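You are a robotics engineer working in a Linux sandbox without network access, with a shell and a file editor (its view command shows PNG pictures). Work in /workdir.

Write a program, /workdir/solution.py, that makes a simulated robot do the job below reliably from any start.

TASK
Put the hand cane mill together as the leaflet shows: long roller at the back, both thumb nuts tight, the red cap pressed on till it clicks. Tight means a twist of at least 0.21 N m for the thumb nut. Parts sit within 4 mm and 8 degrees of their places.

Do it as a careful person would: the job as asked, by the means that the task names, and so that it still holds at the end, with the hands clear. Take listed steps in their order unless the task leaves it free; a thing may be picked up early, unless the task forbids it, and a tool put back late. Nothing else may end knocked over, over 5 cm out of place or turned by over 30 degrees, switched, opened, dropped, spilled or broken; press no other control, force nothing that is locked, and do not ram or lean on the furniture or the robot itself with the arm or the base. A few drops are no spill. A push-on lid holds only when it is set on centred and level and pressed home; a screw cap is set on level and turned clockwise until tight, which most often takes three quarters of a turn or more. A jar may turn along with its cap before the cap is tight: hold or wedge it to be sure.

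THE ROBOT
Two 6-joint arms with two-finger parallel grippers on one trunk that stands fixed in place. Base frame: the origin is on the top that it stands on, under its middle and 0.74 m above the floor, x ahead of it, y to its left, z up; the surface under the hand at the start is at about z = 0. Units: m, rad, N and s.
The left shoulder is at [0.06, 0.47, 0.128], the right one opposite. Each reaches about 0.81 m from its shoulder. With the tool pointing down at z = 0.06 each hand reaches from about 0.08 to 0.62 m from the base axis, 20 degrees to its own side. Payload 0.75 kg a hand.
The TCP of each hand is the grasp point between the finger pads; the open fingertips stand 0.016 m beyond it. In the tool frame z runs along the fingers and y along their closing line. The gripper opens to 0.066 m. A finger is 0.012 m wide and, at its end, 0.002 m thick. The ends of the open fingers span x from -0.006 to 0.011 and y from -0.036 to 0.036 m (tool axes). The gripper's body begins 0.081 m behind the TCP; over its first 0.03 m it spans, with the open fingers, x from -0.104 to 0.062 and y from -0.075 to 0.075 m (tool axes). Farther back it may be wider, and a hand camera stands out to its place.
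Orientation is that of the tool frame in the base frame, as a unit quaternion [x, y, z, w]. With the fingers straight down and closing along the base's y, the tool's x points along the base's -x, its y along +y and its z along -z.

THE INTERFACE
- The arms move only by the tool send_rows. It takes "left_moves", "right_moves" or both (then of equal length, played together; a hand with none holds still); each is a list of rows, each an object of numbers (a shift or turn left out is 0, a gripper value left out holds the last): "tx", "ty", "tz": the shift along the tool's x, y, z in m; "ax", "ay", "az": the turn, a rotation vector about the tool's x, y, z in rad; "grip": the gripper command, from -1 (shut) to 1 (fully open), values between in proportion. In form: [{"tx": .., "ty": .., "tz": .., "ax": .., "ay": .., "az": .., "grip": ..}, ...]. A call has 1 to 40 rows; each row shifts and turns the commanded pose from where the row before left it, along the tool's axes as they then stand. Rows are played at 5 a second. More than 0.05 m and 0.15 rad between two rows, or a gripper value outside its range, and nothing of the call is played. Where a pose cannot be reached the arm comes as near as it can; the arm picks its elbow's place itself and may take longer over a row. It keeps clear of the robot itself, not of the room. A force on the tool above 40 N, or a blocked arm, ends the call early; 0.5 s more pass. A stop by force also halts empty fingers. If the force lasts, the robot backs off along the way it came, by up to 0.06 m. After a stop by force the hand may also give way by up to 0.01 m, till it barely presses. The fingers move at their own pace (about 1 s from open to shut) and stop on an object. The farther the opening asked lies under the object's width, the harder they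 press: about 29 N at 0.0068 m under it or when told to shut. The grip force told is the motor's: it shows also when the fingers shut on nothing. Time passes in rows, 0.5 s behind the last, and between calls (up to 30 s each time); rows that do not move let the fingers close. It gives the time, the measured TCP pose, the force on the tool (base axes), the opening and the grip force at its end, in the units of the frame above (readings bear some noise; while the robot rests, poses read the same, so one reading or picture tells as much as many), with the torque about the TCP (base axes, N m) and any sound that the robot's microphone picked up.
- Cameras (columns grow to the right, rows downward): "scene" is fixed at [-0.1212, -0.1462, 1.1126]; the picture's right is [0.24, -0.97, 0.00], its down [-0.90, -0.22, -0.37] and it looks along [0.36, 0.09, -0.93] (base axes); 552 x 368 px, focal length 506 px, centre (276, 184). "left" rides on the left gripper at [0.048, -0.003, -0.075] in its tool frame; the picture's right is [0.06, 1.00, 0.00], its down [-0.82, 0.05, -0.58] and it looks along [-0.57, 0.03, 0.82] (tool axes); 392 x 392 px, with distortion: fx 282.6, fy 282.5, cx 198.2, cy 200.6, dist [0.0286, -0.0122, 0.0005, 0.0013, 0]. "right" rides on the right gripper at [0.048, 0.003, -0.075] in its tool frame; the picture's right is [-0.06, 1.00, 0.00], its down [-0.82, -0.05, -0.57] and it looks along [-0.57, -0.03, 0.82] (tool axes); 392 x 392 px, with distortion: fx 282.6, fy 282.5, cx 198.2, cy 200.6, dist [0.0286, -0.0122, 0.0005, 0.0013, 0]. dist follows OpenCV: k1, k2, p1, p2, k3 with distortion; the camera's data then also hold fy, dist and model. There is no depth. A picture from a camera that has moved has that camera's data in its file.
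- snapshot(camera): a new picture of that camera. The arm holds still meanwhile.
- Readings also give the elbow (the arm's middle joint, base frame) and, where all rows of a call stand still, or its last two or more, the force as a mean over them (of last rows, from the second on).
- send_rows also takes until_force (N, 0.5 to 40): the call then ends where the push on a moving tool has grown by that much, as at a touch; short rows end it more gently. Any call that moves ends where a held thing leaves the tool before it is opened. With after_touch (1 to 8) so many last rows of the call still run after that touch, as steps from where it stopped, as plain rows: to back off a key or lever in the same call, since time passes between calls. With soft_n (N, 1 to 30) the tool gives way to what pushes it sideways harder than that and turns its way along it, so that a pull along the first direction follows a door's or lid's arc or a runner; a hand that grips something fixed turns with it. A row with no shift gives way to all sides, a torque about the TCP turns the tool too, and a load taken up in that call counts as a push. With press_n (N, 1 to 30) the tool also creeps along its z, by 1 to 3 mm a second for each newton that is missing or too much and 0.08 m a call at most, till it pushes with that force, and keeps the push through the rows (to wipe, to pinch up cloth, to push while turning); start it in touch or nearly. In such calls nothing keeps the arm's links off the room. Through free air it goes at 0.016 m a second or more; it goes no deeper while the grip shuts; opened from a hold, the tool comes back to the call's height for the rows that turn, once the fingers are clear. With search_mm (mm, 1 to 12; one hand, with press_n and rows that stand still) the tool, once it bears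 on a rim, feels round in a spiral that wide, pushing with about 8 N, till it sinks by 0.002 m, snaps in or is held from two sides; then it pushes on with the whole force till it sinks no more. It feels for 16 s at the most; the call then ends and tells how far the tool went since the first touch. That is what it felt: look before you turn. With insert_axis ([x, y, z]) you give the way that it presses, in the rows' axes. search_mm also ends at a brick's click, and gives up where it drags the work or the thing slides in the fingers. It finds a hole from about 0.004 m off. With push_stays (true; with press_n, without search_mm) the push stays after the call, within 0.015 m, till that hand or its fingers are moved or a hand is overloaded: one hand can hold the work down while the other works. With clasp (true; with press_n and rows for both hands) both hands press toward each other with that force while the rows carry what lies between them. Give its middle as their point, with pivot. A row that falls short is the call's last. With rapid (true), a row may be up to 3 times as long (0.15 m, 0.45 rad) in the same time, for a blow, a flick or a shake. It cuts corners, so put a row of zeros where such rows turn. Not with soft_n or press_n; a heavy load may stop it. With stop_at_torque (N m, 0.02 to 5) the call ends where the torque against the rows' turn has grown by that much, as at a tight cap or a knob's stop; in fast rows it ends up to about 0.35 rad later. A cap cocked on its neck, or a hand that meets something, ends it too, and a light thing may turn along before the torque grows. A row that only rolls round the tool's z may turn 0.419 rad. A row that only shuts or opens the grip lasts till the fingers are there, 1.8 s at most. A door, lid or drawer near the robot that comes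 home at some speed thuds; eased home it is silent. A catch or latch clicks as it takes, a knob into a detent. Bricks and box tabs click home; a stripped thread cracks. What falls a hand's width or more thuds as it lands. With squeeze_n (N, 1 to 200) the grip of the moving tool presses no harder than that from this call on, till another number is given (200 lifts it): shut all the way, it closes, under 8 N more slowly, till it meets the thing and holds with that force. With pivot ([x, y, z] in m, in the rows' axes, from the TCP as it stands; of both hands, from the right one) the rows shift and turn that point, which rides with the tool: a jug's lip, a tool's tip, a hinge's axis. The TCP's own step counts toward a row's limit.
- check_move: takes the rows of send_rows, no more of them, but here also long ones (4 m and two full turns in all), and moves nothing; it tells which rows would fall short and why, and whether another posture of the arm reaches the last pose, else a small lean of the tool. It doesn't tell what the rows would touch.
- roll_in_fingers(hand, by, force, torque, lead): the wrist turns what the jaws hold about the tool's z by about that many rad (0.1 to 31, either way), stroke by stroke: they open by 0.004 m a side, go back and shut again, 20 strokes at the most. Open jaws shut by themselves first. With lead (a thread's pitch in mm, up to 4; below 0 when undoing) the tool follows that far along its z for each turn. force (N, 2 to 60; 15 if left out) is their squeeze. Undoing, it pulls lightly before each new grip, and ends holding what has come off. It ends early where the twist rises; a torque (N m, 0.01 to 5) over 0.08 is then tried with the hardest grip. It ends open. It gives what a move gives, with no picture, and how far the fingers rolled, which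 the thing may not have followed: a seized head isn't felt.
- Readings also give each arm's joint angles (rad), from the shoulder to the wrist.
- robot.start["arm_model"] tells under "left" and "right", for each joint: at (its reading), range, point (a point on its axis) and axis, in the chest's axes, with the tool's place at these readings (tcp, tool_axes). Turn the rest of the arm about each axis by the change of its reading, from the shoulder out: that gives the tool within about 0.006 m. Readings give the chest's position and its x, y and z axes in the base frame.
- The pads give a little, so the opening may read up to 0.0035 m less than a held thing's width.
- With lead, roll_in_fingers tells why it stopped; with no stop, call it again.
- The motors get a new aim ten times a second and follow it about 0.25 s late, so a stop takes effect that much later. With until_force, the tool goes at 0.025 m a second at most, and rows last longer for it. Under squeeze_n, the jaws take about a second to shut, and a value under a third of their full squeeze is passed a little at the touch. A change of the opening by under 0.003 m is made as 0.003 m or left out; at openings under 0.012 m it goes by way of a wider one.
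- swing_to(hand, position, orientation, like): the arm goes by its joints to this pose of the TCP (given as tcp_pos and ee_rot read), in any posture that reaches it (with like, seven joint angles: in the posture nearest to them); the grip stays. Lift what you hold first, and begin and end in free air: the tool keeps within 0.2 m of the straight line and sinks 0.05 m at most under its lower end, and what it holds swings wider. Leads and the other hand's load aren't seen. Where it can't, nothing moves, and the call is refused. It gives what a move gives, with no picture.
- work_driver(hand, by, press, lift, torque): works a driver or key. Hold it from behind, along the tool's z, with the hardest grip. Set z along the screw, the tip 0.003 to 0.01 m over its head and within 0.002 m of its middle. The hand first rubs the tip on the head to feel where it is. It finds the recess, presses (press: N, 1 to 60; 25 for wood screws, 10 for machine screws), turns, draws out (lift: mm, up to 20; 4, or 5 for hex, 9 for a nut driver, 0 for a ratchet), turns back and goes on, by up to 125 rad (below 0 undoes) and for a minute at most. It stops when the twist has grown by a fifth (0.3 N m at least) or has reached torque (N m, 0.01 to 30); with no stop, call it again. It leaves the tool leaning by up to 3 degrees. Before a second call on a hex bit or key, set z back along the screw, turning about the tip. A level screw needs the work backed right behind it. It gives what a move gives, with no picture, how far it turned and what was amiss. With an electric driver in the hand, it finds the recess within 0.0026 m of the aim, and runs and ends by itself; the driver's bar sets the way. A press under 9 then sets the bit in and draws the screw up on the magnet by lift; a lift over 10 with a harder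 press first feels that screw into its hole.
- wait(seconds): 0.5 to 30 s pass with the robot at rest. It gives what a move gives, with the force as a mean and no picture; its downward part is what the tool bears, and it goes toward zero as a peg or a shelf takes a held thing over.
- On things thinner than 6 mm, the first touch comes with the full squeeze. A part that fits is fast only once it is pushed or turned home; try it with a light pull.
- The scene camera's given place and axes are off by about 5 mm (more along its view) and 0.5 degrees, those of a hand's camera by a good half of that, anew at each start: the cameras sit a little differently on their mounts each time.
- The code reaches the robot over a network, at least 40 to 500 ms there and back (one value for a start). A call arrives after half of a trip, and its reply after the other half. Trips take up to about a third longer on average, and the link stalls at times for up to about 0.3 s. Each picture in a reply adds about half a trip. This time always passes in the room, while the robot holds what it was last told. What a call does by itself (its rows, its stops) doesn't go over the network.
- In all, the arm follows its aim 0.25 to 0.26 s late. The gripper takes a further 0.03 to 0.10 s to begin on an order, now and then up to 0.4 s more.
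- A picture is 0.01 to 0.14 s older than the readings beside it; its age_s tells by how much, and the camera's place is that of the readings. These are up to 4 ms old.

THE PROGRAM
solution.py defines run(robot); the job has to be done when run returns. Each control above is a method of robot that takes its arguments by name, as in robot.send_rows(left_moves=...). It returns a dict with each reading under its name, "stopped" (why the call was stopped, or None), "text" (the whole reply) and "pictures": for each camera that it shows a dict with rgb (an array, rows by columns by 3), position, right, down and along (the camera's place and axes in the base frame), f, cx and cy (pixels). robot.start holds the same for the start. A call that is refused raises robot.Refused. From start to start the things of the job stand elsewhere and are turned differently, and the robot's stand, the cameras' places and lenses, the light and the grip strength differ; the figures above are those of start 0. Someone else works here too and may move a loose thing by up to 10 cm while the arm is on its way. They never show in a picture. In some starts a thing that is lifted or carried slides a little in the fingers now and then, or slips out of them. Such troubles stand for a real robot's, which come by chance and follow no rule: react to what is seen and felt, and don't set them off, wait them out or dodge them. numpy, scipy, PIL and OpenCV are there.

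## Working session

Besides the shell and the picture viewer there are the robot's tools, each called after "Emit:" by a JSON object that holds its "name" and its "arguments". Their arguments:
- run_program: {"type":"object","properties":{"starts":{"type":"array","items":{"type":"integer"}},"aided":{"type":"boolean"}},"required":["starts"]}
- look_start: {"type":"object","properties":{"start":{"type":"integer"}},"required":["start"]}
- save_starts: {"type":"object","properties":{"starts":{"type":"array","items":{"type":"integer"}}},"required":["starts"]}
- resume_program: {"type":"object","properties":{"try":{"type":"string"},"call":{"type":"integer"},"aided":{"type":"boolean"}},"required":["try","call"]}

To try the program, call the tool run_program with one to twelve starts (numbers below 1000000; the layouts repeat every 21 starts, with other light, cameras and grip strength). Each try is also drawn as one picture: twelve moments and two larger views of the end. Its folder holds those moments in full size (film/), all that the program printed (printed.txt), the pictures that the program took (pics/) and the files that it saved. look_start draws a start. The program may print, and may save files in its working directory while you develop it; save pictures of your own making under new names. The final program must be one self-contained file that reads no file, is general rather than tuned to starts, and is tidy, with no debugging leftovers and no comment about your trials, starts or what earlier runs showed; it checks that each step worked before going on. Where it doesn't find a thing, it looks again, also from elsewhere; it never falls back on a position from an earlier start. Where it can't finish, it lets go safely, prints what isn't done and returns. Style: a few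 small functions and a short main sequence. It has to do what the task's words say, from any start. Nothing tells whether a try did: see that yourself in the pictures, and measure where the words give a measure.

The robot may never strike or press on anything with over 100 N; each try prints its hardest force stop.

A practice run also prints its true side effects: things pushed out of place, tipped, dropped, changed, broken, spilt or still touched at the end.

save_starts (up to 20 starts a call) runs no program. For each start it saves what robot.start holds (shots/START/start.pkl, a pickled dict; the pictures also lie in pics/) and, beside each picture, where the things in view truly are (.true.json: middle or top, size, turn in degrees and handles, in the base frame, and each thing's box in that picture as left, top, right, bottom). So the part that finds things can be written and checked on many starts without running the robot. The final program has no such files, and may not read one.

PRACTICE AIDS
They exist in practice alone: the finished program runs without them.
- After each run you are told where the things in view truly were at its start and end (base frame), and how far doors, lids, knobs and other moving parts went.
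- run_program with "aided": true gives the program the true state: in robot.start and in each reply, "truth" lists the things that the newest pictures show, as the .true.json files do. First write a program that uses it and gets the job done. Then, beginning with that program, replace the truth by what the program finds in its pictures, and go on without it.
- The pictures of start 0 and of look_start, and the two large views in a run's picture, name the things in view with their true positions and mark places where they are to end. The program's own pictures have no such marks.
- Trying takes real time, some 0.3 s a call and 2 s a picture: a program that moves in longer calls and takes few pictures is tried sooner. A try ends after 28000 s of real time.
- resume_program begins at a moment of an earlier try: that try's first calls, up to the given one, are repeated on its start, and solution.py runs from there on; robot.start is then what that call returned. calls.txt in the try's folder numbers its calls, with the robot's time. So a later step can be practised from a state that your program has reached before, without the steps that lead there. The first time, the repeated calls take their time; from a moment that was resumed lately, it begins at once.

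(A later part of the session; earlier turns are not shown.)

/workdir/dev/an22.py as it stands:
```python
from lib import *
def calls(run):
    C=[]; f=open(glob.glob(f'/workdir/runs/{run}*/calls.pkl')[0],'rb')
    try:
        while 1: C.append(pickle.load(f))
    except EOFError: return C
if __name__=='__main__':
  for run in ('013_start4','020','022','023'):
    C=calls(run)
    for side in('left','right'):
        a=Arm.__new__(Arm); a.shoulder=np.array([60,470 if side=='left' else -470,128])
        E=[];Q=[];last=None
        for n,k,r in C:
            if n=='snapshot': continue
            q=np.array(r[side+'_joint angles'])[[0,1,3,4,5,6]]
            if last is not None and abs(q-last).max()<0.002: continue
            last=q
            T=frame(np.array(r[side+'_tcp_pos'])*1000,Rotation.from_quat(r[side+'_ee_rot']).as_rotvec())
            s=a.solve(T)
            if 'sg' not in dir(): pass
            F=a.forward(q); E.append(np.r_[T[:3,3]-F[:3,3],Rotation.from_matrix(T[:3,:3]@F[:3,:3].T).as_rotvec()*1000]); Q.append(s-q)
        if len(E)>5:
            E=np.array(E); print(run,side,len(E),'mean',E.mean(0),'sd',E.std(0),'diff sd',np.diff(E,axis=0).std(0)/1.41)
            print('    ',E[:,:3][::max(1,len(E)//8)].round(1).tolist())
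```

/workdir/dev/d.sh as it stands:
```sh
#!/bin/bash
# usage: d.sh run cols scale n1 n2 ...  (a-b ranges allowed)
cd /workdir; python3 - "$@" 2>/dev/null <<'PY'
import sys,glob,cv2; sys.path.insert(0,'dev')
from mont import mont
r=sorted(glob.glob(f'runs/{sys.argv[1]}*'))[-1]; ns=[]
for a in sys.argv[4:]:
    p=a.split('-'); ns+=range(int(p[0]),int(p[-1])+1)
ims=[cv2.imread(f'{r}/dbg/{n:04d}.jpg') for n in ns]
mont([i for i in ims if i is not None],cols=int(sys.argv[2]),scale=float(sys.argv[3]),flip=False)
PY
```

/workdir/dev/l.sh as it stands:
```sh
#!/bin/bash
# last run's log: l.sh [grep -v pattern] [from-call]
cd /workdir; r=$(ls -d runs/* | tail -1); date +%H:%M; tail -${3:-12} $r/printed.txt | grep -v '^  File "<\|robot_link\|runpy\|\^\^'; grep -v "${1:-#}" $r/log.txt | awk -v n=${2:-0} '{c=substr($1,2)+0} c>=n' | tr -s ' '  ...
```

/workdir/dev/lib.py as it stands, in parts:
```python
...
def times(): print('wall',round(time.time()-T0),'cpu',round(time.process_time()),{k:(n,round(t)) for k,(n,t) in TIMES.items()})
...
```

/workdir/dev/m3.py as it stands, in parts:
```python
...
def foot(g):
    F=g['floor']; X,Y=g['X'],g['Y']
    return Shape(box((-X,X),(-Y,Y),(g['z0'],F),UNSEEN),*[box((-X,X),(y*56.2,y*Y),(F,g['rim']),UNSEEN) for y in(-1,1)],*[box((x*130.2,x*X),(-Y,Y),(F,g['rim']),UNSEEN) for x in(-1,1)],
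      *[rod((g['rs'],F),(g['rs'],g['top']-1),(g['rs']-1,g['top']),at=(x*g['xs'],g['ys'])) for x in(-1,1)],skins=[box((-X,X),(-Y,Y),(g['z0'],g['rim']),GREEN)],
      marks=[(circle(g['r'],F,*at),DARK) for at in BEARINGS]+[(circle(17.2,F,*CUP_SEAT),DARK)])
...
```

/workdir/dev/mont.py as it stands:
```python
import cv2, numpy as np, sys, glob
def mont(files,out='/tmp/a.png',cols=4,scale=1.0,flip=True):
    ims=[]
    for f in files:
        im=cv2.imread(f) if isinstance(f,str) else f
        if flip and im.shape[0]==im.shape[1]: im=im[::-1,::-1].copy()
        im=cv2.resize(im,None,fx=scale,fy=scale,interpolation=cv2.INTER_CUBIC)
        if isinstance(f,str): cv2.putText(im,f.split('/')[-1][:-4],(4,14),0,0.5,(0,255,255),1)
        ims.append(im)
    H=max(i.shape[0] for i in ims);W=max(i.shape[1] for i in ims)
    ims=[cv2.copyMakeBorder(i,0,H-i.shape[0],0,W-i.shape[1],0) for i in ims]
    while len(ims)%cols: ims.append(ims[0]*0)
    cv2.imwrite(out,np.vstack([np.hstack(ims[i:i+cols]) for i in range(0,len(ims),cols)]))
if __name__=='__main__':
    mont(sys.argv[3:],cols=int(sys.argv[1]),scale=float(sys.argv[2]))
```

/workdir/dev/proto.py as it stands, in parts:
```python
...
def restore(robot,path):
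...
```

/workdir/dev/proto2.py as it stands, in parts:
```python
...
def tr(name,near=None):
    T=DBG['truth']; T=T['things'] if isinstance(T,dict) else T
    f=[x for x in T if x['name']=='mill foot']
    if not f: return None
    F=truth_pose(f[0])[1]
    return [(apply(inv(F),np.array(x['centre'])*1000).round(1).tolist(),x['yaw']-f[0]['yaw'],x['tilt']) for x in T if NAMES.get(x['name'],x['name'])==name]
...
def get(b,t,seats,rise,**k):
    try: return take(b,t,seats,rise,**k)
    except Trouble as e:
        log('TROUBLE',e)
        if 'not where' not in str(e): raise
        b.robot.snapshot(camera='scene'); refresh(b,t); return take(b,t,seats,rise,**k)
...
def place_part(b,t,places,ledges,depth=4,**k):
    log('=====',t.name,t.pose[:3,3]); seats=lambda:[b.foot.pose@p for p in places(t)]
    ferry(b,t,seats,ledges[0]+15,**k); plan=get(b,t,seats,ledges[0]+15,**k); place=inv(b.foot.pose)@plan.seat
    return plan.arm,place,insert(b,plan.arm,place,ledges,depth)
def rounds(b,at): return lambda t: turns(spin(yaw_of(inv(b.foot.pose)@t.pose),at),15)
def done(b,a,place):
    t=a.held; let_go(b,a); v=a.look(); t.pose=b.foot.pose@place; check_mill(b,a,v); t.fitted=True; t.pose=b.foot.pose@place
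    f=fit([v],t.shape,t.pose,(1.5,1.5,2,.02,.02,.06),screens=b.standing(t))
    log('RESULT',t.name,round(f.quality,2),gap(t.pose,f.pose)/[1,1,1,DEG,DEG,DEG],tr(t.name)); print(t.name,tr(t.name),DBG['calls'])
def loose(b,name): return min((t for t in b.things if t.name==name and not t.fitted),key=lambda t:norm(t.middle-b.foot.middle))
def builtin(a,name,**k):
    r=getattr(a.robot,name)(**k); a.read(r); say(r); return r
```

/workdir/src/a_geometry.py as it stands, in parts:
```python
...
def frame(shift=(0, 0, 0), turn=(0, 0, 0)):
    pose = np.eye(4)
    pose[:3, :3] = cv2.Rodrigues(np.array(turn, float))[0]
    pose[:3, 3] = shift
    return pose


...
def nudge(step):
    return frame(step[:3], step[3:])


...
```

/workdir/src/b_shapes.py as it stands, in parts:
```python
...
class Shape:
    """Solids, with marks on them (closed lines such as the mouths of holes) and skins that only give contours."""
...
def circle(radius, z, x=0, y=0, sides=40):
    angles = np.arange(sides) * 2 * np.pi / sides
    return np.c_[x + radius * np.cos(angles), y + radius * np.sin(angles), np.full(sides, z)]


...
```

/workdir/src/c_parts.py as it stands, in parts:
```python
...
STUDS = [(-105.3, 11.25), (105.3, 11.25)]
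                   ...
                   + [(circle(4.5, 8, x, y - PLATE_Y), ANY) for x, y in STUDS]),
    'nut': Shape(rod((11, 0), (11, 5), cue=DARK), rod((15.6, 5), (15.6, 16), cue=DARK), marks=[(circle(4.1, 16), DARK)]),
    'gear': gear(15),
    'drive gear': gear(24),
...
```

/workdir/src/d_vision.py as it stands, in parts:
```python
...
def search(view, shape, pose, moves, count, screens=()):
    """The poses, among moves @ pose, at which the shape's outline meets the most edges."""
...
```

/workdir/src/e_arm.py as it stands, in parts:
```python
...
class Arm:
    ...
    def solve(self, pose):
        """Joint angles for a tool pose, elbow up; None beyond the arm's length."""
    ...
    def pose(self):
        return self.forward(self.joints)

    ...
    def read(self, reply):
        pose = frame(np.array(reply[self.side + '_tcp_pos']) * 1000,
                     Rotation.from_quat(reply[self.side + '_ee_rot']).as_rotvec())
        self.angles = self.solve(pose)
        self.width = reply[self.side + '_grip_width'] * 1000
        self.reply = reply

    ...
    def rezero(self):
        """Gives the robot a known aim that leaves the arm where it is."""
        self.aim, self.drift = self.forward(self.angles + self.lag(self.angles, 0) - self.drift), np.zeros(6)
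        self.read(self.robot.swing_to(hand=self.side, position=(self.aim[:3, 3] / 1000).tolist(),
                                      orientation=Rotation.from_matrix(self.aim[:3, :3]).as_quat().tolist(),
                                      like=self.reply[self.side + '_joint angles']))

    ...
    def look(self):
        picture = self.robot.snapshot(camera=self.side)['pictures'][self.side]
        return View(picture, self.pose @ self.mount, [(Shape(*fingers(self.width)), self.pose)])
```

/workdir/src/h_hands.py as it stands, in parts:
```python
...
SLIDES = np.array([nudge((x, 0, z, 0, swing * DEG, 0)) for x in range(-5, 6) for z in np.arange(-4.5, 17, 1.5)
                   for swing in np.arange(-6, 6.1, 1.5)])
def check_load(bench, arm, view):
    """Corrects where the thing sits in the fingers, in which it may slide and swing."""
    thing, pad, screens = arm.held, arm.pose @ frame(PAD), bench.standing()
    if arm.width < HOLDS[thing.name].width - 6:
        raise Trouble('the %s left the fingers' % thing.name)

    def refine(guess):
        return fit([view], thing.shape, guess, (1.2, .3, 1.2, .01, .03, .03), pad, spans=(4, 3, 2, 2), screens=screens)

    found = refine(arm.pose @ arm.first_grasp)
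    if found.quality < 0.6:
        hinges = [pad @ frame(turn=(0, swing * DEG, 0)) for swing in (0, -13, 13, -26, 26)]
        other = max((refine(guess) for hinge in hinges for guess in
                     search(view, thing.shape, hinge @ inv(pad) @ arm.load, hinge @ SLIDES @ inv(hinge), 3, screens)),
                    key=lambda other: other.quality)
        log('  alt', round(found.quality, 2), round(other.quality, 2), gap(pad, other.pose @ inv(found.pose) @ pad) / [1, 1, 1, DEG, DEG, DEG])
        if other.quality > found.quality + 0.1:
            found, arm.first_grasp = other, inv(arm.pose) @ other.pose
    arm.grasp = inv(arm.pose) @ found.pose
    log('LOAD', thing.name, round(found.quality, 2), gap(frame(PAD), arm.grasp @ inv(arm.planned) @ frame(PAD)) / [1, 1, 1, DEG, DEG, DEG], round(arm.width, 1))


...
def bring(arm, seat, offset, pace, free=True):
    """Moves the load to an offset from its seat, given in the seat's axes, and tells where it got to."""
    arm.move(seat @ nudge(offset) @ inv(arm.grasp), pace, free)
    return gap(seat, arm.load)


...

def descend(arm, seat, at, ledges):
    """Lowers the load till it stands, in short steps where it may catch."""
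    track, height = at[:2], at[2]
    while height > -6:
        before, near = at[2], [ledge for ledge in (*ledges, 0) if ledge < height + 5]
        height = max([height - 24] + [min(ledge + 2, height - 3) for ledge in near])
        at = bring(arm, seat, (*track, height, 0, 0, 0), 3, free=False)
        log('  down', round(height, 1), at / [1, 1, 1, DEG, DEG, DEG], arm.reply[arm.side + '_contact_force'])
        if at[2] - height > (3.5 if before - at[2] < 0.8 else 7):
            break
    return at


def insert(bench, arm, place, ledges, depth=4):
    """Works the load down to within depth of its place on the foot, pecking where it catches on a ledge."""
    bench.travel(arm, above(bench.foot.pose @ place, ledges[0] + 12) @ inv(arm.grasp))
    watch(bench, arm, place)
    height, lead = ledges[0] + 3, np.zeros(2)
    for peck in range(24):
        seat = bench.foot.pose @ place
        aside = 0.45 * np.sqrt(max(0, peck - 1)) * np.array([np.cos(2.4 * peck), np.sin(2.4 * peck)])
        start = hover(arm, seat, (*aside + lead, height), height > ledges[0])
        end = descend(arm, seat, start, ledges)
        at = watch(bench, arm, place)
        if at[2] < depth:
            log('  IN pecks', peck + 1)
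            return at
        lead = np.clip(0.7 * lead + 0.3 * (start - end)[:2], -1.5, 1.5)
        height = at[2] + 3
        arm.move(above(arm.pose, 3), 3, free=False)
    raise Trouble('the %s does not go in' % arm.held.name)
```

View /tmp/a.png

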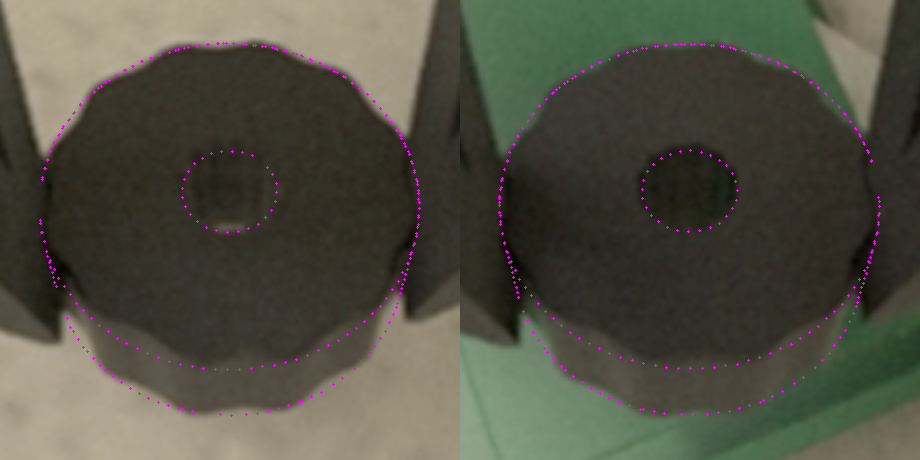

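```bash
cd /workdir && python3 - <<'E'
p='src/c_parts.py'; s=open(p).read()
s=s.replace("""    'nut': Shape(rod((11, 0), (11, 5), cue=DARK), rod((15.6, 5), (15.6, 16), cue=DARK), marks=[(circle(4.1, 16), DARK)]),
""","""    'nut': Shape(rod((11, 0), (11, 6), cue=DARK), rod((15.6, 6), (15.6, 16), cue=DARK),
                 marks=[(circle(4, 16), DARK), (circle(15.5, 16), DARK)]),
""")
open(p,'w').write(s)
p='src/h_hands.py'; s=open(p).read()
a=s.index("    found = refine(arm.pose @ arm.first_grasp)"); b=s.index("    arm.grasp = inv(arm.pose) @ found.pose")
s=s[:a]+'''    def merit(other):
        change = gap(pad, other.pose @ inv(found.pose) @ pad)
        return other.quality - 0.003 * norm(change[:3]) - 0.005 * norm(change[3:]) / DEG

    found = refine(arm.pose @ arm.first_grasp)
    if found.quality < 0.6:
        hinges = [pad @ frame(turn=(0, swing * DEG, 0)) for swing in (0, -13, 13, -26, 26)]
        other = max((refine(guess) for hinge in hinges for guess in
                     search(view, thing.shape, hinge @ inv(pad) @ arm.load, hinge @ SLIDES @ inv(hinge), 3, screens)), key=merit)
        log('  alt', round(found.quality, 2), round(other.quality, 2), gap(pad, other.pose @ inv(found.pose) @ pad) / [1, 1, 1, DEG, DEG, DEG])
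        if merit(other) > found.quality + 0.06:
            found, arm.first_grasp = other, inv(arm.pose) @ other.pose
'''+s[b:]
open(p,'w').write(s)
E
cat > solution.py <<'E'
import sys; sys.path.insert(0,'/workdir/dev')
from proto2 import *
def nut(b,stud):
    t=loose(b,'nut'); a,place,at=place_part(b,t,rounds(b,(*stud,107)),[14],11,upright=True); seat=b.foot.pose@place
    log('set',at,tr('nut'),a.joints)
    for k in range(5):
        r=builtin(a,'roll_in_fingers',hand=a.side,by=12.6,force=15,torque=0.3,lead=1.25)
        dbg(a.look(),[(t.shape,a.load)],'nut'); log('after roll',gap(seat,a.load)/[1,1,1,DEG,DEG,DEG],tr('nut'),a.joints,a.width)
        if r['stopped'] or 'twist' in r['text']: break
    a.rezero(); done(b,a,place)
def run(robot):
    b=restore(robot,'/workdir/dev/s2_plate.pkl')
    b.things=[t for t in b.things if 'roller' not in t.name]
    try:
        nut(b,STUDS[1])
    finally: times()
E
```

```text
(no output)
```

Emit:
{"name": "resume_program", "arguments": {"try": "022_start2", "call": 430, "aided": true}}

```text
start 2: the program ran to its end; ended at 1324 s after 111 calls; force stops 0; side effects: none; picture: runs/024_start2/film.png
truly, at the start (base frame, m): mill foot middle [0.266, 0.056, 0.061], turned -94.0 degrees; bush middle [0.398, -0.049, 0.011], turned -22.0 degrees; long roller middle [0.47, 0.342, 0.07], turned 164.0 degrees; drive gear middle [0.277, -0.279, 0.012], turned 80.0 degrees; bush middle [0.287, 0.333, 0.011], turned -63.0 degrees; short roller middle [0.554, 0.37, 0.052], turned 95.0 degrees; gear middle [0.033, -0.114, 0.008], turned 13.0 degrees; bush middle [0.173, 0.396, 0.011], turned -124.0 degrees; short roller middle [0.219, 0.252, 0.052], turned -6.0 degrees; gear middle [0.257, -0.467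, 0.008], turned -113.0 degrees; spacer middle [0.139, 0.164, 0.034], turned 12.0 degrees; spacer middle [0.236, 0.304, 0.034], turned 5.0 degrees; strainer cup middle [0.427, 0.075, 0.015], turned 86.0 degrees; bearing plate middle [0.391, -0.329, 0.018], turned -94.0 degrees; crank middle [0.249, -0.343, 0.032], turned 176.0 degrees; thumb nut middle [0.349, -0.157, 0.008], turned -8.0 degrees
truly, at the end (base frame, m): mill foot middle [0.265, 0.056, 0.061], turned -94.0 degrees; long roller middle [0.478, 0.433, 0.022], turned 175.0 degrees; bush middle [0.276, 0.095, 0.028], turned -138.0 degrees; short roller middle [0.3, -0.024, 0.052], turned 29.0 degrees; gear middle [0.033, -0.114, 0.008], turned 13.0 degrees; bush middle [0.269, 0.017, 0.028], turned -80.0 degrees; short roller middle [0.216, 0.256, 0.052], turned -7.0 degrees; gear middle [0.257, -0.467, 0.008], turned -113.0 degrees; spacer middle [0.277, -0.05, 0.064], turned -3.0 degrees; strainer cup middle [0.241, 0.057, 0.031], turned 100.0 degrees; bearing plate middle [0.284, 0.056, 0.103], turned -94.0 degrees; crank middle [0.249, -0.343, 0.032], turned 176.0 degrees; thumb nut middle [0.104, -0.29, 0.008], turned -84.0 degrees; crank cap middle [0.27, 0.499, 0.009], turned 142.0 degrees; plate rest middle [0.391, -0.329, 0.007], turned -94.0 degrees; roller block middle [0.4, 0.33, 0.013], turned -90.0 degrees
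nut [([294.7, 34.7, 11.0], -71.0, 23), ([356.4, -144.5, 8.0], 10.0, 0)] 111
wall 514 cpu 10 {'send_rows': (90, 389), 'snapshot': (19, 16), 'roll_in_fingers': (1, 100), 'swing_to': (1, 1)}
```

```bash
cd /workdir && W=700 dev/l.sh '#\|ROBOT send_rows stops' 0 0 | sed "s/'left_[a-z_ ]*': \(\[[^]]*\]\|[0-9.]*\),//g"
```

```text
13:05
c0 ===== nut [ 349. -157. 0.]
c0 PLAN nut right 7.0 lean 0
c8 miss [ 0.96 -1.16 -0.17 0.28 0.13 -0.67]
c9 miss [-0.98 0.98 0.36 -0.23 -0.16 0.27]
c10 miss [ 1.6 -0.76 0.54 0.17 0.1 0.01]
c14 LOAD nut 0.66 [1.66 0.11 0.66 0. 0.91 0.06] 30.2
c16 LOAD nut 0.67 [ 1.65 0.01 0.67 -0.03 0.71 -0.09] 30.2
c16 SEEN [ 1.01 -0.29 26.54 -0.29 -0.02 0.68]
c17 over [ 0. 0. 17.] [ 0.13 -1.15 15.07 -0.56 0.16 -0.11]
c18 over [ 0. 0. 17.] [ 0.81 -0.71 16.65 -0.26 -0.13 -0.12]
c19 over [ 0. 0. 17.] [ 0.63 -0.68 16.85 -0.13 -0.22 -0.11]
c20 down 13.8 [ 0.55 -0.73 12.95 0.01 -0.31 -0.1 ] [0.1, 0.8, 2.6]
c21 down 10.8 [ 0.7 -1.04 12.14 -0.02 -0.19 -0.1 ] [0.9, 1.5, 6.2]
c22 down 7.8 [ 0.73 -0.99 12.14 0.12 -0.28 -0.1 ] [0.2, 0.4, 13.3]
c23 LOAD nut 0.64 [ 1.78 0.08 0.7 -0.07 1.07 0.01] 30.2
c23 SEEN [ 0.93 -1.08 11.61 -0.01 -0.05 -0.14]
c25 over [-0.03 0.09 14.61] [ 0.61 -0.39 15.11 -0.02 -0.05 -0.05]
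c26 over [-0.03 0.09 14.61] [ 0.19 -0.7 14.52 -0.13 -0.08 -0.05]
c27 over [-0.03 0.09 14.61] [ 0.19 -0.7 14.32 -0.13 -0.08 -0.05]
c28 down 11.3 [ 0.6 -0.84 11.91 -0.01 -0.05 -0.04] [1.4, 0.1, 2.8]
c29 down 8.3 [ 0.86 -0.73 11.51 -0.01 -0.05 -0.04] [1.3, -0.7, 11.2]
c30 down 2 [ 1.16 -0.77 11.4 0.3 -0.45 0.22] [-0.4, -4.9, 17.0]
c31 LOAD nut 0.63 [ 1.88 0.01 0.76 -0.1 1.26 -0.03] 30.2
c31 SEEN [ 1.33 -0.76 11.37 0.26 -0.25 0.25]
c33 over [-0.27 -0.36 14.37] [ 0.51 -1.11 16.48 0.13 -0.16 -0.12]
c34 over [-0.27 -0.36 14.37] [ 0.42 -1.16 14.47 0.24 -0.14 -0.11]
c35 over [-0.27 -0.36 14.37] [ 1.01 -1.11 12.99 -0.11 -0.09 -0.11]
c36 down 10.0 [ 0.77 -1.09 11.5 -0.25 -0. -0.01] [0.9, -1.2, 11.4]
c37 down 7.0 [ 0.89 -1.02 11.5 -0.07 -0.32 0.05] [1.3, -0.9, 12.6]
c38 LOAD nut 0.66 [ 1.76 0.06 0.71 -0.09 1.72 0.18] 30.2
c38 SEEN [ 0.96 -1.15 11.56 -0.33 0.04 -0.12]
c40 over [ 0.2 0.54 14.56] [ 0.78 -0.55 15.24 -0.11 0.08 -0.04]
c41 over [ 0.2 0.54 14.56] [ 0.82 -0.46 15.74 -0.11 0.08 -0.04]
c42 over [ 0.2 0.54 14.56] [ 0.82 -0.5 15.83 0.02 -0. -0.04]
c43 down 12.8 [ 1.5 -0.77 11.74 -0.04 -0.25 -0.02] [-0.1, -3.5, 5.7]
c44 down 9.8 [ 1.51 -0.81 11.65 -0.15 -0.27 -0.02] [1.4, -1.8, 11.7]
c45 down 6.8 [ 1.59 -0.83 11.35 0.03 -0.59 0.14] [-0.8, -4.7, 13.4]
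c46 alt 0.58 0.69 [ 0.94 -0.06 -1.21 -0.07 3.22 0.21]
c46 LOAD nut 0.69 [ 2.69 0.02 -0.47 -0.19 4.88 0.28] 30.2
c46 SEEN [ 0.43 -1.75 12.32 -2.05 1.77 0.1 ]
c48 over [-1.13 -0.01 15.32] [ 0.04 -1.35 14.82 -0.05 0.09 -0.13]
c49 over [-1.13 -0.01 15.32] [ 0.08 -1.33 14.82 -0.03 -0.02 -0.13]
c50 over [-1.13 -0.01 15.32] [ 0.08 -1.33 14.82 -0.03 -0.02 -0.13]
c51 down 11.8 [ 0. -1.5 12.33 -0. -0.13 -0.12] [0.5, -2.2, 7.0]
c52 down 8.8 [ 0.46 -1.27 12.12 0.16 -0.33 -0.12] [0.7, -2.8, 11.6]
c53 down 2 [ 0.73 -1.16 11.92 0.51 -0.85 -0.15] [-1.5, -7.4, 19.0]
c54 LOAD nut 0.63 [ 2.39 0.06 0.11 -0.3 6.24 0.32] 30.2
c54 SEEN [ 0.96 -1.17 11.35 -0.33 0.1 -0.24]
c56 over [ 0.31 -0.45 14.35] [ 0.63 -0.78 15.64 -0.23 0.12 -0.15]
c57 down 12.6 [ 0.7 -0.74 14.63 0.34 -0.35 0.02] [4.8, 4.2, 0.5]
c58 down 9.6 [ 1.28 -1.12 11.63 0.22 -0.38 0.18] [0.5, -2.8, 11.6]
c59 down 6.6 [ 1.41 -1.14 11.63 0.25 -0.48 0.02] [-1.3, -8.3, 9.9]
c60 alt 0.58 0.68 [ 0.35 0.01 -0.89 -0.13 2.98 0.04]
c60 LOAD nut 0.68 [ 3.02 0.06 -0.99 -0.39 8.78 0.4 ] 30.2
c60 SEEN [-0.01 -1.9 12.32 -1.59 1.3 -0.02]
c62 over [-0.81 1.11 15.32] [-0.5 -1.49 15.39 -0.56 0.34 -0.04]
c63 over [-0.81 1.11 15.32] [-0.51 -1.54 15.28 -0.06 -0.25 -0.28]
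c64 over [-0.81 1.11 15.32] [-0.61 -1.66 14.09 -0.37 0.03 -0.03]
c65 down 11.1 [ 0.14 -1.81 11.97 -0.01 -0.13 0.24] [-0.9, -7.1, 10.2]
c66 down 8.1 [ 0.15 -1.71 11.95 0.25 -0.19 -0. ] [-1.4, -6.9, 13.5]
c67 LOAD nut 0.64 [ 2.91 0.05 -0.7 -0.4 10.2 0.29] 30.2
c67 SEEN [ 0.09 -1.68 11.91 -0.84 0.72 -0.01]
c69 over [-1.12 -0.87 14.91] [-0.04 -1.18 14.08 0.31 -0.08 -0.43]
c70 over [-1.12 -0.87 14.91] [-0.48 -1.19 15.09 0.05 -0.16 0.06]
c71 down 12.1 [-0. -1.46 12.22 -0.44 -0.15 0.29] [-0.7, -7.4, 6.7]
c72 down 9.1 [ 0.18 -1.42 12.08 -0.01 0.06 0.24] [-0.7, -6.3, 12.7]
c73 down 6.1 [ 0.34 -1.39 12.01 0.01 -0.39 -0.2 ] [-3.0, -10.6, 16.3]
c74 LOAD nut 0.62 [ 3.08 0.08 -0.62 -0.49 10.02 0.53] 30.2
c74 SEEN [-0.06 -1.49 11.81 0.21 -0.62 -0.36]
c76 over [ 0.44 0.55 14.81] [-0.5 -1.04 14.4 -0.38 0.29 0.15]
c77 over [ 0.44 0.55 14.81] [-0.26 -1.2 14. -0.51 0.39 -0.02]
c78 over [ 0.44 0.55 14.81] [-0.06 -1.25 13.89 -0.23 0.22 -0.16]
c79 down 10.9 [-0.09 -1.27 13.69 0.09 -0.18 -0.1 ] [1.6, -3.9, 3.0]
c80 down 7.9 [ 0.13 -1.06 11.69 0.23 -0.39 0.17] [-2.1, -11.5, 14.0]
c81 down 2 [ 0.14 -1.03 11.49 0.53 -0.56 -0.17] [-4.1, -15.9, 17.5]
c82 alt 0.57 0.67 [ 0.55 0.03 -1.24 -0.09 3.84 0.04]
c82 LOAD nut 0.67 [ 3.82 0.12 -2.19 -0.5 13.7 0.65] 30.2
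c82 SEEN [-1.13 -2.43 13. -2.05 2.01 -0.33]
c84 over [-1.71 0.52 16. ] [-1.43 -2.59 14.03 -0.42 0.6 -0.5 ]
c85 over [-1.71 0.52 16. ] [-1.48 -2.6 14.03 -0.29 0.39 -0.25]
c86 over [-1.71 0.52 16. ] [-1.27 -2.44 14.33 -0.26 0.28 -0.25]
c87 down 11.3 [-1.06 -2.29 14.23 0.09 -0.37 -0.04] [0.8, -7.4, 2.1]
c88 down 8.3 [-0.79 -2.13 12.83 0.23 -0.46 -0.03] [-3.5, -15.1, 13.9]
c89 down 2 [-0.29 -1.79 12.42 0.66 -0.83 -0.02] [-5.8, -17.7, 19.1]
c90 LOAD nut 0.64 [ 4.25 0.12 -1.93 -0.59 14.83 0.64] 30.2
c90 SEEN [-0.72 -2. 11.91 -0.01 -0.01 -0.09]
c92 over [-0.09 -1.4 14.91] [-0.3 -1.84 14.51 -0.01 -0.02 -0.03]
c93 down 11.5 [ 0.48 -0.77 13.82 0.23 -0.57 0.01] [-2.0, -10.2, 9.3]
c94 down 8.5 [ 0.47 -0.53 12.5 0.41 -0.41 0.14] [-4.4, -15.3, 9.9]
c95 down 2 [ 0.78 -0.32 11.98 0.97 -0.5 -0.42] [-6.6, -19.7, 17.6]
c96 alt 0.33 0.7 [ 1.66 -0.03 -1.18 -0.17 5.33 0.01]
c96 LOAD nut 0.7 [ 5.89 0.08 -3.63 -0.63 20.13 0.71] 30.2
c96 SEEN [-1.33 -2.51 12.74 -2.82 3.27 -0.52]
c98 over [-0.36 0.78 15.74] [ 0.2 -1.25 15.66 -0.28 -0.13 0.08]
c99 over [-0.36 0.78 15.74] [ 0.81 -0.35 15.16 -0.11 -0.08 -0.24]
c100 over [-0.36 0.78 15.74] [ 1.14 -0.05 15.16 -0.11 -0.08 -0.24]
c101 down 12.2 [ 2.18 1.1 14.43 0.24 -0.39 0.19] [-1.7, -12.5, 6.3]
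c102 down 9.2 [ 3.28 2.05 13.22 0.7 -0.63 -0.07] [-0.2, -10.0, 7.5]
c103 down 6.2 [ 3.89 2.35 12.42 0.86 -0.94 0.02] [-2.5, -13.0, 9.7]
c104 down 2 [ 4.55 3.21 12.02 1.08 -1.4 0.13] [-2.7, -10.8, 12.4]
c105 alt 0.21 0.38 [ 2.4 0.01 14.09 -0.08 4.7 0.1 ]
c105 LOAD nut 0.38 [ 7.61 0.13 9.47 -0.66 25.27 0.86] 30.2
c105 SEEN [ 6.24 4.86 -0.85 -2.54 2.35 -0.03]
c105 IN pecks 12
c105 set [ 6.24 4.86 -0.85 -0.04 0.04 -0. ] [([100.8, 13.1, 124.0], 112.0, 32), ([356.4, -144.5, 8.0], 10.0, 0)] [ 1.09 0.19 1.68 0.02 0.88 -0.1 ]
c106 ROBOT roll_in_fingers heard: thud / fingers rolled: 3.124 / strokes: 3 / stopped: the grip shut on nothing
c106 REPLY the grip shut on nothing {'time_s': 1318.2,       'right_tcp_pos': [0.299, -0.0872, 0.1229], 'right_contact_force': [-0.4, -0.2, 0.1], 'right_mean force': [-0.27, -0.73, -0.3], 'right_torque': [0.07, 0.05, 0.0], 'right_grip_width': 0.0, 'right_grip_force': 3.5, 'heard': 'thud', 'fingers rolled': 3.124, 'strokes': 3}
c107 after roll [ 3.87 -37.94 -14.88 2.81 11.49 -26.04] [([294.7, 34.7, 11.0], -71.0, 23), ([356.4, -144.5, 8.0], 10.0, 0)] [1. 0.15 1.77 0.04 0.89 0.28] 0.0
c111 RESULT nut 0.04 [ 0.16 -0.32 -0.19 0.08 0.01 -0.02] [([294.7, 34.7, 11.0], -71.0, 23), ([356.4, -144.5, 8.0], 10.0, 0)]
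```

```bash
cd /workdir/dev && python3 - <<'E'
from an22 import *
for run in ('023','024'):
  C=calls(run)
  for i,(n,k,r) in enumerate(C[:60]):
    if n=='snapshot' and r.get('truth'):
        T=r['truth']; T=T['things'] if isinstance(T,dict) else T
        print(run,i+1,[(x['centre'],x['tilt'],x['foot_top_z']) for x in T if x['name']=='thumb nut'][:1],[x['centre'] for x in T if x['name']=='bearing plate'],C[i-1][2].get('right_tcp_pos'))
E
cd ..; grep '#' runs/024_start2/log.txt | tr -s ' ' | cut -c1-100 | head -12; dev/d.sh 024 3 0.62 3 5 6 7 8 10
```

```text
023 3 [([0.349, -0.157, 0.008], 0, [0.0, 0.016])] [[0.284, 0.056, 0.103]] [0.352, -0.1528, 0.0739]
023 6 [([0.349, -0.157, 0.008], 0, [0.0, 0.016])] [[0.284, 0.056, 0.103]] [0.3504, -0.156, 0.0413]
023 8 [([0.349, -0.157, 0.008], 0, [0.0, 0.016])] [[0.284, 0.056, 0.103]] [0.3485, -0.1566, 0.0238]
023 12 [([0.347, -0.156, 0.049], 0, [0.041, 0.057])] [[0.284, 0.056, 0.103]] [0.3461, -0.1576, 0.0635]
023 14 [([0.276, -0.051, 0.136], 19, [0.121, 0.151])] [[0.284, 0.056, 0.103]] [0.2774, -0.0492, 0.1504]
023 22 [([0.278, -0.05, 0.122], 0, [0.114, 0.13])] [[0.284, 0.056, 0.103]] [0.2789, -0.0469, 0.1366]
023 24 [([0.278, -0.05, 0.121], 0, [0.113, 0.129])] [[0.284, 0.056, 0.103]] [0.2842, -0.038, 0.1719]
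023 26 [([0.278, -0.05, 0.121], 0, [0.113, 0.129])] [[0.284, 0.056, 0.103]] [0.2842, -0.0387, 0.1749]
023 28 [([0.278, -0.05, 0.121], 0, [0.113, 0.129])] [[0.284, 0.056, 0.103]] [0.2843, -0.0386, 0.1753]
023 30 [([0.278, -0.05, 0.121], 0, [0.113, 0.129])] [[0.284, 0.056, 0.103]] [0.2841, -0.0387, 0.1755]
024 3 [([0.349, -0.157, 0.008], 0, [0.0, 0.016])] [[0.284, 0.056, 0.103]] [0.3515, -0.1528, 0.0739]
024 6 [([0.349, -0.157, 0.008], 0, [0.0, 0.016])] [[0.284, 0.056, 0.103]] [0.3498, -0.156, 0.0422]
024 8 [([0.349, -0.157, 0.008], 0, [0.0, 0.016])] [[0.284, 0.056, 0.103]] [0.3479, -0.1572, 0.0239]
024 14 [([0.349, -0.158, 0.048], 0, [0.04, 0.056])] [[0.284, 0.056, 0.103]] [0.3488, -0.1587, 0.0642]
024 16 [([0.277, -0.049, 0.137], 1, [0.129, 0.145])] [[0.284, 0.056, 0.103]] [0.2768, -0.0503, 0.1532]
024 23 [([0.277, -0.05, 0.122], 0, [0.114, 0.13])] [[0.284, 0.056, 0.103]] [0.277, -0.0511, 0.1388]
024 31 [([0.278, -0.049, 0.122], 0, [0.114, 0.13])] [[0.284, 0.056, 0.103]] [0.277, -0.0509, 0.1386]
024 38 [([0.277, -0.05, 0.122], 0, [0.114, 0.13])] [[0.284, 0.056, 0.103]] [0.2766, -0.0512, 0.1387]
024 46 [([0.278, -0.049, 0.122], 0, [0.114, 0.13])] [[0.284, 0.056, 0.103]] [0.2769, -0.0509, 0.1385]
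024 54 [([0.278, -0.049, 0.122], 0, [0.114, 0.13])] [[0.284, 0.056, 0.103]] [0.2765, -0.0515, 0.1382]
024 60 [([0.277, -0.049, 0.122], 0, [0.114, 0.13])] [[0.284, 0.056, 0.103]] [0.2768, -0.0516, 0.1385]
c3 #1 fit nut q0.72 n155 d [-0.22 -2.14 1.82] [ 0.01 -0.05 -1.01]
c6 #2 fit nut q0.81 n193 d [-0.28 -0.62 0.52] [ 0.02 0.02 -0.41]
c8 #3 fit nut q0.74 n223 d [-0.13 -0.04 0.39] [0.03 0.09 0.16]
c14 #4 load
c16 #5 fit ? q0.67 n286 d [-0.02 0.83 -1.64] [ 0.3 0.34 -0.43]
c16 #6 load
c23 #7 fit ? q0.72 n298 d [-0.28 -0.36 0.27] [-0. -0.11 -0.06]
c23 #8 load
c31 #9 fit ? q0.75 n301 d [-0.04 -0.32 -0.13] [ 0.08 -0.04 0.02]
c31 #10 load
c38 #11 fit ? q0.72 n300 d [ 0.07 0.06 -0.13] [ 0.06 -0.04 -0.04]
c38 #12 load
```

View /tmp/a.png

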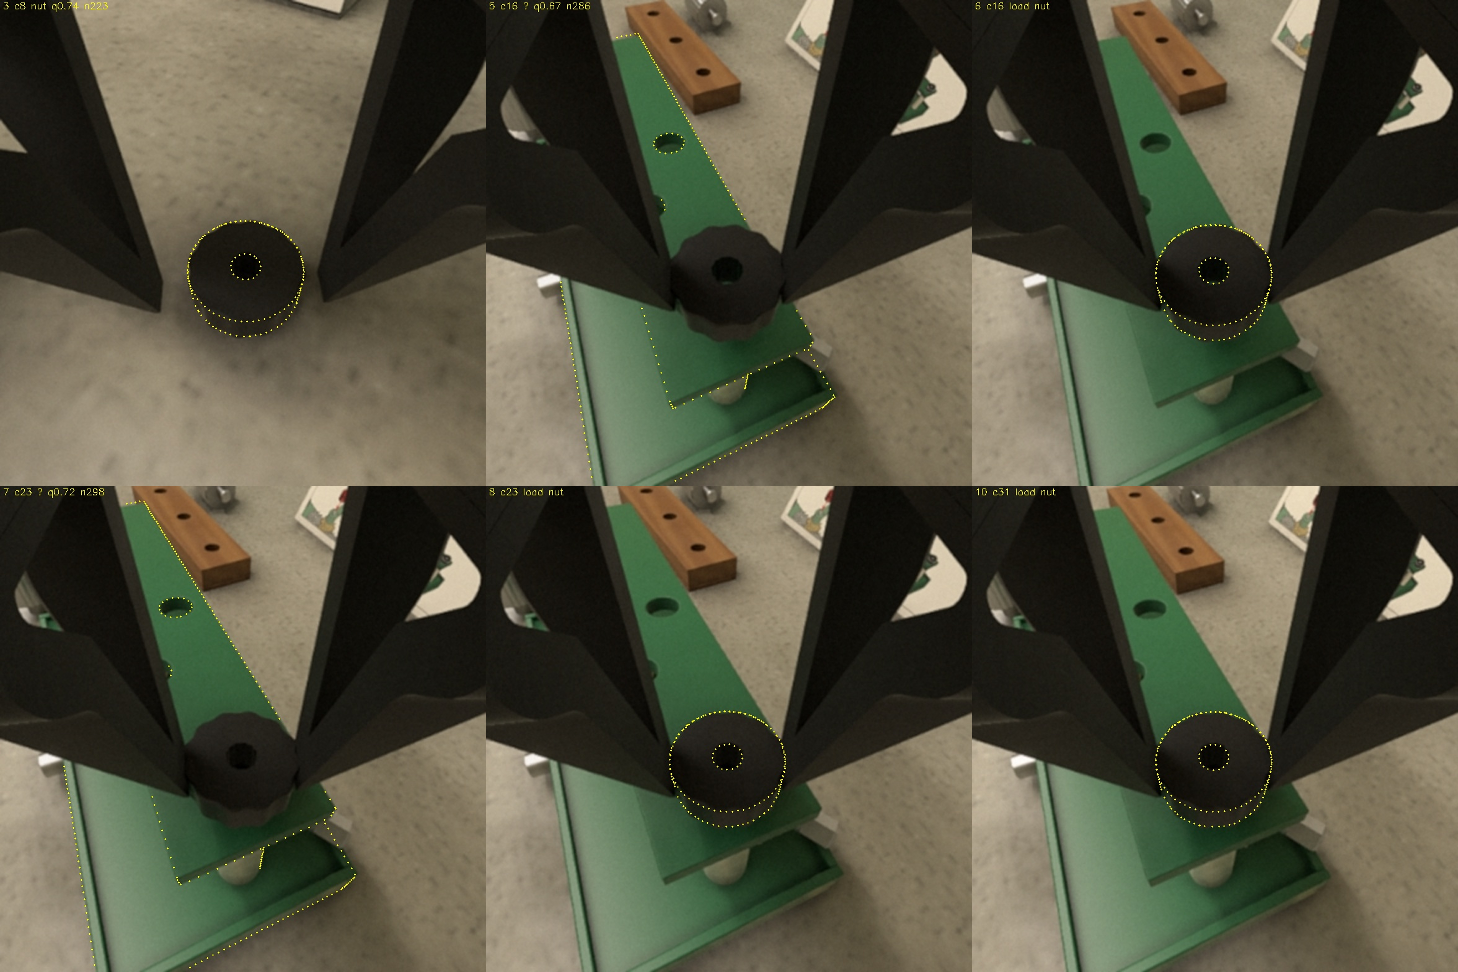

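```bash
cd /workdir && python3 - <<'E'
p='src/c_parts.py'; s=open(p).read()
s=s.replace("rod((15.6, 6), (15.6, 16), cue=DARK)","rod((15.9, 6), (15.9, 16), cue=DARK)").replace("circle(15.5, 16)","circle(15.8, 16)")
open(p,'w').write(s)
p='src/h_hands.py'; s=open(p).read()
a=s.index("def descend("); b=s.index("def insert(")
s=s[:a]+'''def descend(arm, seat, at, ledges):
    """Lowers the load till it stands, in short steps where it may catch."""
    track, height, stride = at[:2], at[2], 24
    while height > -6:
        before, near = at[2], [ledge for ledge in (*ledges, 0) if ledge < height + 5]
        height = max([height - stride] + [min(ledge + 2, height - 3) for ledge in near])
        at = bring(arm, seat, (*track, height, 0, 0, 0), 3, free=False)
        log('  down', round(height, 1), at / [1, 1, 1, DEG, DEG, DEG], arm.reply[arm.side + '_contact_force'])
        if at[2] - height > (3 if before - at[2] < 0.8 else 7):
            break
        stride = 3 if at[2] - height > 2 else 24
    return at


'''+s[b:]
open(p,'w').write(s)
E
sed -i 's/\[14\],11,upright/[14,7],11.5,upright/' solution.py
```

```text
(no output)
```

Emit:
{"name": "resume_program", "arguments": {"try": "022_start2", "call": 430, "aided": true}}

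```text
start 2: the program ran to its end; ended at 1435 s after 35 calls; force stops 0; side effects: none; picture: runs/025_start2/film.png
truly, at the start (base frame, m): mill foot middle [0.266, 0.056, 0.061], turned -94.0 degrees; bush middle [0.398, -0.049, 0.011], turned -22.0 degrees; long roller middle [0.47, 0.342, 0.07], turned 164.0 degrees; drive gear middle [0.277, -0.279, 0.012], turned 80.0 degrees; bush middle [0.287, 0.333, 0.011], turned -63.0 degrees; short roller middle [0.554, 0.37, 0.052], turned 95.0 degrees; gear middle [0.033, -0.114, 0.008], turned 13.0 degrees; bush middle [0.173, 0.396, 0.011], turned -124.0 degrees; short roller middle [0.219, 0.252, 0.052], turned -6.0 degrees; gear middle [0.257, -0.467, 0.008], turned -113.0 degrees; spacer middle [0.139, 0.164, 0.034], turned 12.0 degrees; spacer middle [0.236, 0.304, 0.034], turned 5.0 degrees; strainer cup middle [0.427, 0.075, 0.015], turned 86.0 degrees; bearing plate middle [0.391, -0.329, 0.018], turned -94.0 degrees; crank middle [0.249, -0.343, 0.032], turned 176.0 degrees; thumb nut middle [0.349, -0.157, 0.008], turned -8.0 degrees
truly, at the end (base frame, m): mill foot middle [0.265, 0.056, 0.061], turned -94.0 degrees; long roller middle [0.478, 0.433, 0.022], turned 175.0 degrees; drive gear middle [0.277, -0.279, 0.012], turned 80.0 degrees; bush middle [0.276, 0.095, 0.028], turned -138.0 degrees; short roller middle [0.3, -0.024, 0.052], turned 29.0 degrees; gear middle [0.033, -0.114, 0.008], turned 13.0 degrees; bush middle [0.269, 0.017, 0.028], turned -80.0 degrees; short roller middle [0.216, 0.256, 0.052], turned -7.0 degrees; gear middle [0.257, -0.467, 0.008], turned -113.0 degrees; strainer cup middle [0.241, 0.057, 0.031], turned 100.0 degrees; bearing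 plate middle [0.284, 0.056, 0.103], turned -94.0 degrees; crank middle [0.249, -0.343, 0.032], turned 176.0 degrees; thumb nut middle [0.277, -0.05, 0.115], turned 2.0 degrees; thumb nut middle [0.104, -0.29, 0.008], turned -84.0 degrees; crank cap middle [0.27, 0.499, 0.009], turned 142.0 degrees; plate rest middle [0.391, -0.329, 0.007], turned -94.0 degrees
nut [([104.9, 11.4, 115.0], 96.0, 0), ([356.4, -144.5, 8.0], 10.0, 0)] 35
wall 571 cpu 5 {'send_rows': (17, 47), 'snapshot': (12, 8), 'roll_in_fingers': (5, 510), 'swing_to': (1, 1)}
```

```bash
cd /workdir && W=700 dev/l.sh '#\|ROBOT send_rows stops' 0 0 | sed "s/'left_[a-z_ ]*': \(\[[^]]*\]\|[0-9.]*\),//g"
```

```text
13:26
c0 ===== nut [ 349. -157. 0.]
c0 PLAN nut right 7.0 lean 0
c8 miss [ 1.35 -1.35 1.78 0.07 0.18 0.26]
c9 miss [ 1.34 -1.29 0.67 0.32 0.14 -0.1 ]
c10 miss [ 0.31 -0.38 -0.32 0.25 -0. 0.01]
c13 LOAD nut 0.67 [ 0.09 0.05 -0.63 0.03 0.47 0.25] 30.2
c15 LOAD nut 0.71 [ 0.26 -0.01 -0.96 -0.02 0.74 0.03] 30.2
c15 SEEN [ 0.22 -1.27 26.8 -0.52 0.58 0.88]
c16 over [ 0. 0. 17.] [ 0.13 -0.31 18.82 0.13 -0.22 0.1 ]
c17 down 15.8 [ 0.34 -1.28 14.33 -0.12 -0.15 -0.05] [0.2, -0.1, 0.6]
c18 down 12.8 [ 0.77 -0.84 12.82 -0.14 -0.04 -0.14] [0.0, -1.5, 1.0]
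c19 down 9.8 [ 1.45 -0.78 10.52 -0.12 -0.15 -0.04] [1.2, 2.9, 10.1]
c20 down 6.8 [ 1.52 -0.72 10.53 0.04 -0.35 -0.04] [1.2, 1.4, 12.4]
c21 LOAD nut 0.6 [ 0.24 0. -0.73 -0.01 0.83 0.02] 30.2
c21 SEEN [ 1.58 -0.59 10.03 0.12 -0.29 0.05]
c21 IN pecks 1
c21 set [ 1.58 -0.59 10.03 0. -0.01 0. ] [([104.9, 11.4, 122.0], 117.0, 0), ([356.4, -144.5, 8.0], 10.0, 0)] [ 1.09 0.39 1.34 -0.01 1.38 -0.07]
c22 ROBOT roll_in_fingers fingers rolled: 8.919 / strokes: 6
c22 REPLY None {'time_s': 1176.5,       'right_tcp_pos': [0.2773, -0.0533, 0.1363], 'right_contact_force': [1.9, 4.3, 0.4], 'right_mean force': [2.61, 5.17, 1.68], 'right_torque': [-0.1, 0.03, 0.0], 'right_grip_width': 0.0661, 'right_grip_force': 0.3, 'fingers rolled': 8.919, 'strokes': 6}
c23 after roll [ 1.61 -2.13 10.42 0.34 0.82 -147.28] [([104.9, 11.4, 121.0], -33.0, 0), ([356.4, -144.5, 8.0], 10.0, 0)] [ 1.09 0.4 1.32 -0.01 1.41 2.5 ] 66.10000000000001
c24 ROBOT roll_in_fingers fingers rolled: 7.034 / strokes: 7
c24 REPLY None {'time_s': 1239.5,       'right_tcp_pos': [0.2768, -0.0515, 0.1315], 'right_contact_force': [-1.7, -3.4, -1.3], 'right_mean force': [-1.13, -2.52, -1.35], 'right_torque': [0.18, -0.01, 0.0], 'right_grip_width': 0.0476, 'right_grip_force': 0.1, 'fingers rolled': 7.034, 'strokes': 7}
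c25 after roll [ 1.76 -0.23 5.62 0.42 0.98 -153.92] [([104.9, 11.4, 119.0], -72.0, 0), ([356.4, -144.5, 8.0], 10.0, 0)] [ 1.09 0.4 1.33 -0.01 1.4 2.62] 47.6
c26 ROBOT roll_in_fingers fingers rolled: 8.395 / strokes: 7
c26 REPLY None {'time_s': 1304.6,       'right_tcp_pos': [0.2764, -0.0512, 0.1228], 'right_contact_force': [2.5, 3.9, 0.0], 'right_mean force': [1.72, 3.99, -0.5], 'right_torque': [0.04, -0.08, 0.03], 'right_grip_width': 0.0473, 'right_grip_force': 0.0, 'fingers rolled': 8.395, 'strokes': 7}
c27 after roll [ 1.15 0.14 -3.08 -0.4 0.97 -152.78] [([104.9, 11.4, 118.0], 170.0, 0), ([356.4, -144.5, 8.0], 10.0, 0)] [ 1.09 0.42 1.34 -0. 1.39 2.6 ] 47.300000000000004
c28 ROBOT roll_in_fingers fingers rolled: 9.425 / strokes: 4
c28 REPLY None {'time_s': 1370.4,       'right_tcp_pos': [0.2777, -0.0537, 0.1259], 'right_contact_force': [2.3, 6.1, 1.3], 'right_mean force': [2.88, 5.83, 0.38], 'right_torque': [-0.15, 0.08, -0.02], 'right_grip_width': 0.0661, 'right_grip_force': 0.1, 'fingers rolled': 9.425, 'strokes': 4}
c29 after roll [ 1.47 -2.68 0. -0.43 0.97 -150.75] [([104.9, 11.4, 116.0], -7.0, 0), ([356.4, -144.5, 8.0], 10.0, 0)] [ 1.09 0.41 1.34 -0. 1.39 2.56] 66.10000000000001
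c30 ROBOT roll_in_fingers fingers rolled: 4.59 / strokes: 6 / stopped: the twist at the wrist rose to the torque asked for
c30 REPLY the twist at the wrist rose to the torque asked for {'time_s': 1429.4,       'right_tcp_pos': [0.2764, -0.051, 0.123], 'right_contact_force': [-0.8, -1.9, -1.4], 'right_mean force': [-1.2, -2.24, -1.29], 'right_torque': [0.18, -0.08, 0.0], 'right_grip_width': 0.0473, 'right_grip_force': 0.0, 'fingers rolled': 4.59, 'strokes': 6}
c31 after roll [ 0.98 0.22 -2.87 -0.78 1. -110.25] [([104.9, 11.4, 115.0], 96.0, 0), ([356.4, -144.5, 8.0], 10.0, 0)] [ 1.09 0.42 1.33 -0.01 1.39 1.86] 47.300000000000004
c35 RESULT nut 0.64 [ 2.16 1.36 1.81 0.02 0.2 -0.13] [([104.9, 11.4, 115.0], 96.0, 0), ([356.4, -144.5, 8.0], 10.0, 0)]
```

```bash
cd /workdir && cat > solution.py <<'E'
import sys; sys.path.insert(0,'/workdir/dev')
from proto2 import *
def rows(a,R,**k):
    for r in R: a.aim=a.aim@nudge([0,0,r.get('tz',0)*1000,0,0,r.get('az',0)])
    a.read(a.robot.send_rows(**{a.side+'_moves':R},**k)); r=a.reply
    log('  rows',len(R),r['stopped'],'q6',round(a.angles[5],3),'aim',round(a.solve(a.aim)[5],3),'F',r[a.side+'_contact_force'],'T',r[a.side+'_torque'],'w',round(a.width,1),r[a.side+'_grip_force'],'p',a.pose[:3,3],r['time_s'])
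    if r['stopped']: a.rezero()
    return r['stopped']
def roll(by,step=0.41):
    n=int(abs(by)/step)+1; return [{'az':float(by/n)} for _ in range(n)]
G=lambda w:{'grip':float(2*w/66-1)}
def nut(b,stud):
    t=loose(b,'nut'); a,place,at=place_part(b,t,rounds(b,(*stud,107)),[14,7],11.5,upright=True); seat=b.foot.pose@place
    a.rezero(); total=0
    rows(a,[{'tz':0.003}]*1)
    while total<30:
        by=min(2.75-a.angles[5],30.01-total); q=a.angles[5]; st=rows(a,roll(by),stop_at_torque=0.15); total+=a.angles[5]-q
        a.look(); log('total',total,tr('nut')[0])
        rows(a,[G(41),{'tz':float(by/6283*1.25)},{}]+roll(-2.75-a.angles[5])+[{},G(28),{},{}])
        if st: break
    rows(a,[G(0)])
    step=0.4
    for k in range(40):
        if a.angles[5]>2.4: rows(a,[G(41),{},{}]+roll(-2.75-a.angles[5])+[{},G(0),{},{}])
        q=a.angles[5]; st=rows(a,roll(step,0.1),stop_at_torque=0.3); total+=a.angles[5]-q; tz=abs(a.reply['right_torque'][2])
        if tz>0.08 or st: step=0.05; a.look(); log('total',total,tr('nut')[0])
        if tz>0.5: break
    done(b,a,place)
def run(robot):
    b=restore(robot,'/workdir/dev/s2_plate.pkl')
    b.things=[t for t in b.things if 'roller' not in t.name]
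    try:
        nut(b,STUDS[1])
    finally: times()
E
```

```text
(no output)
```

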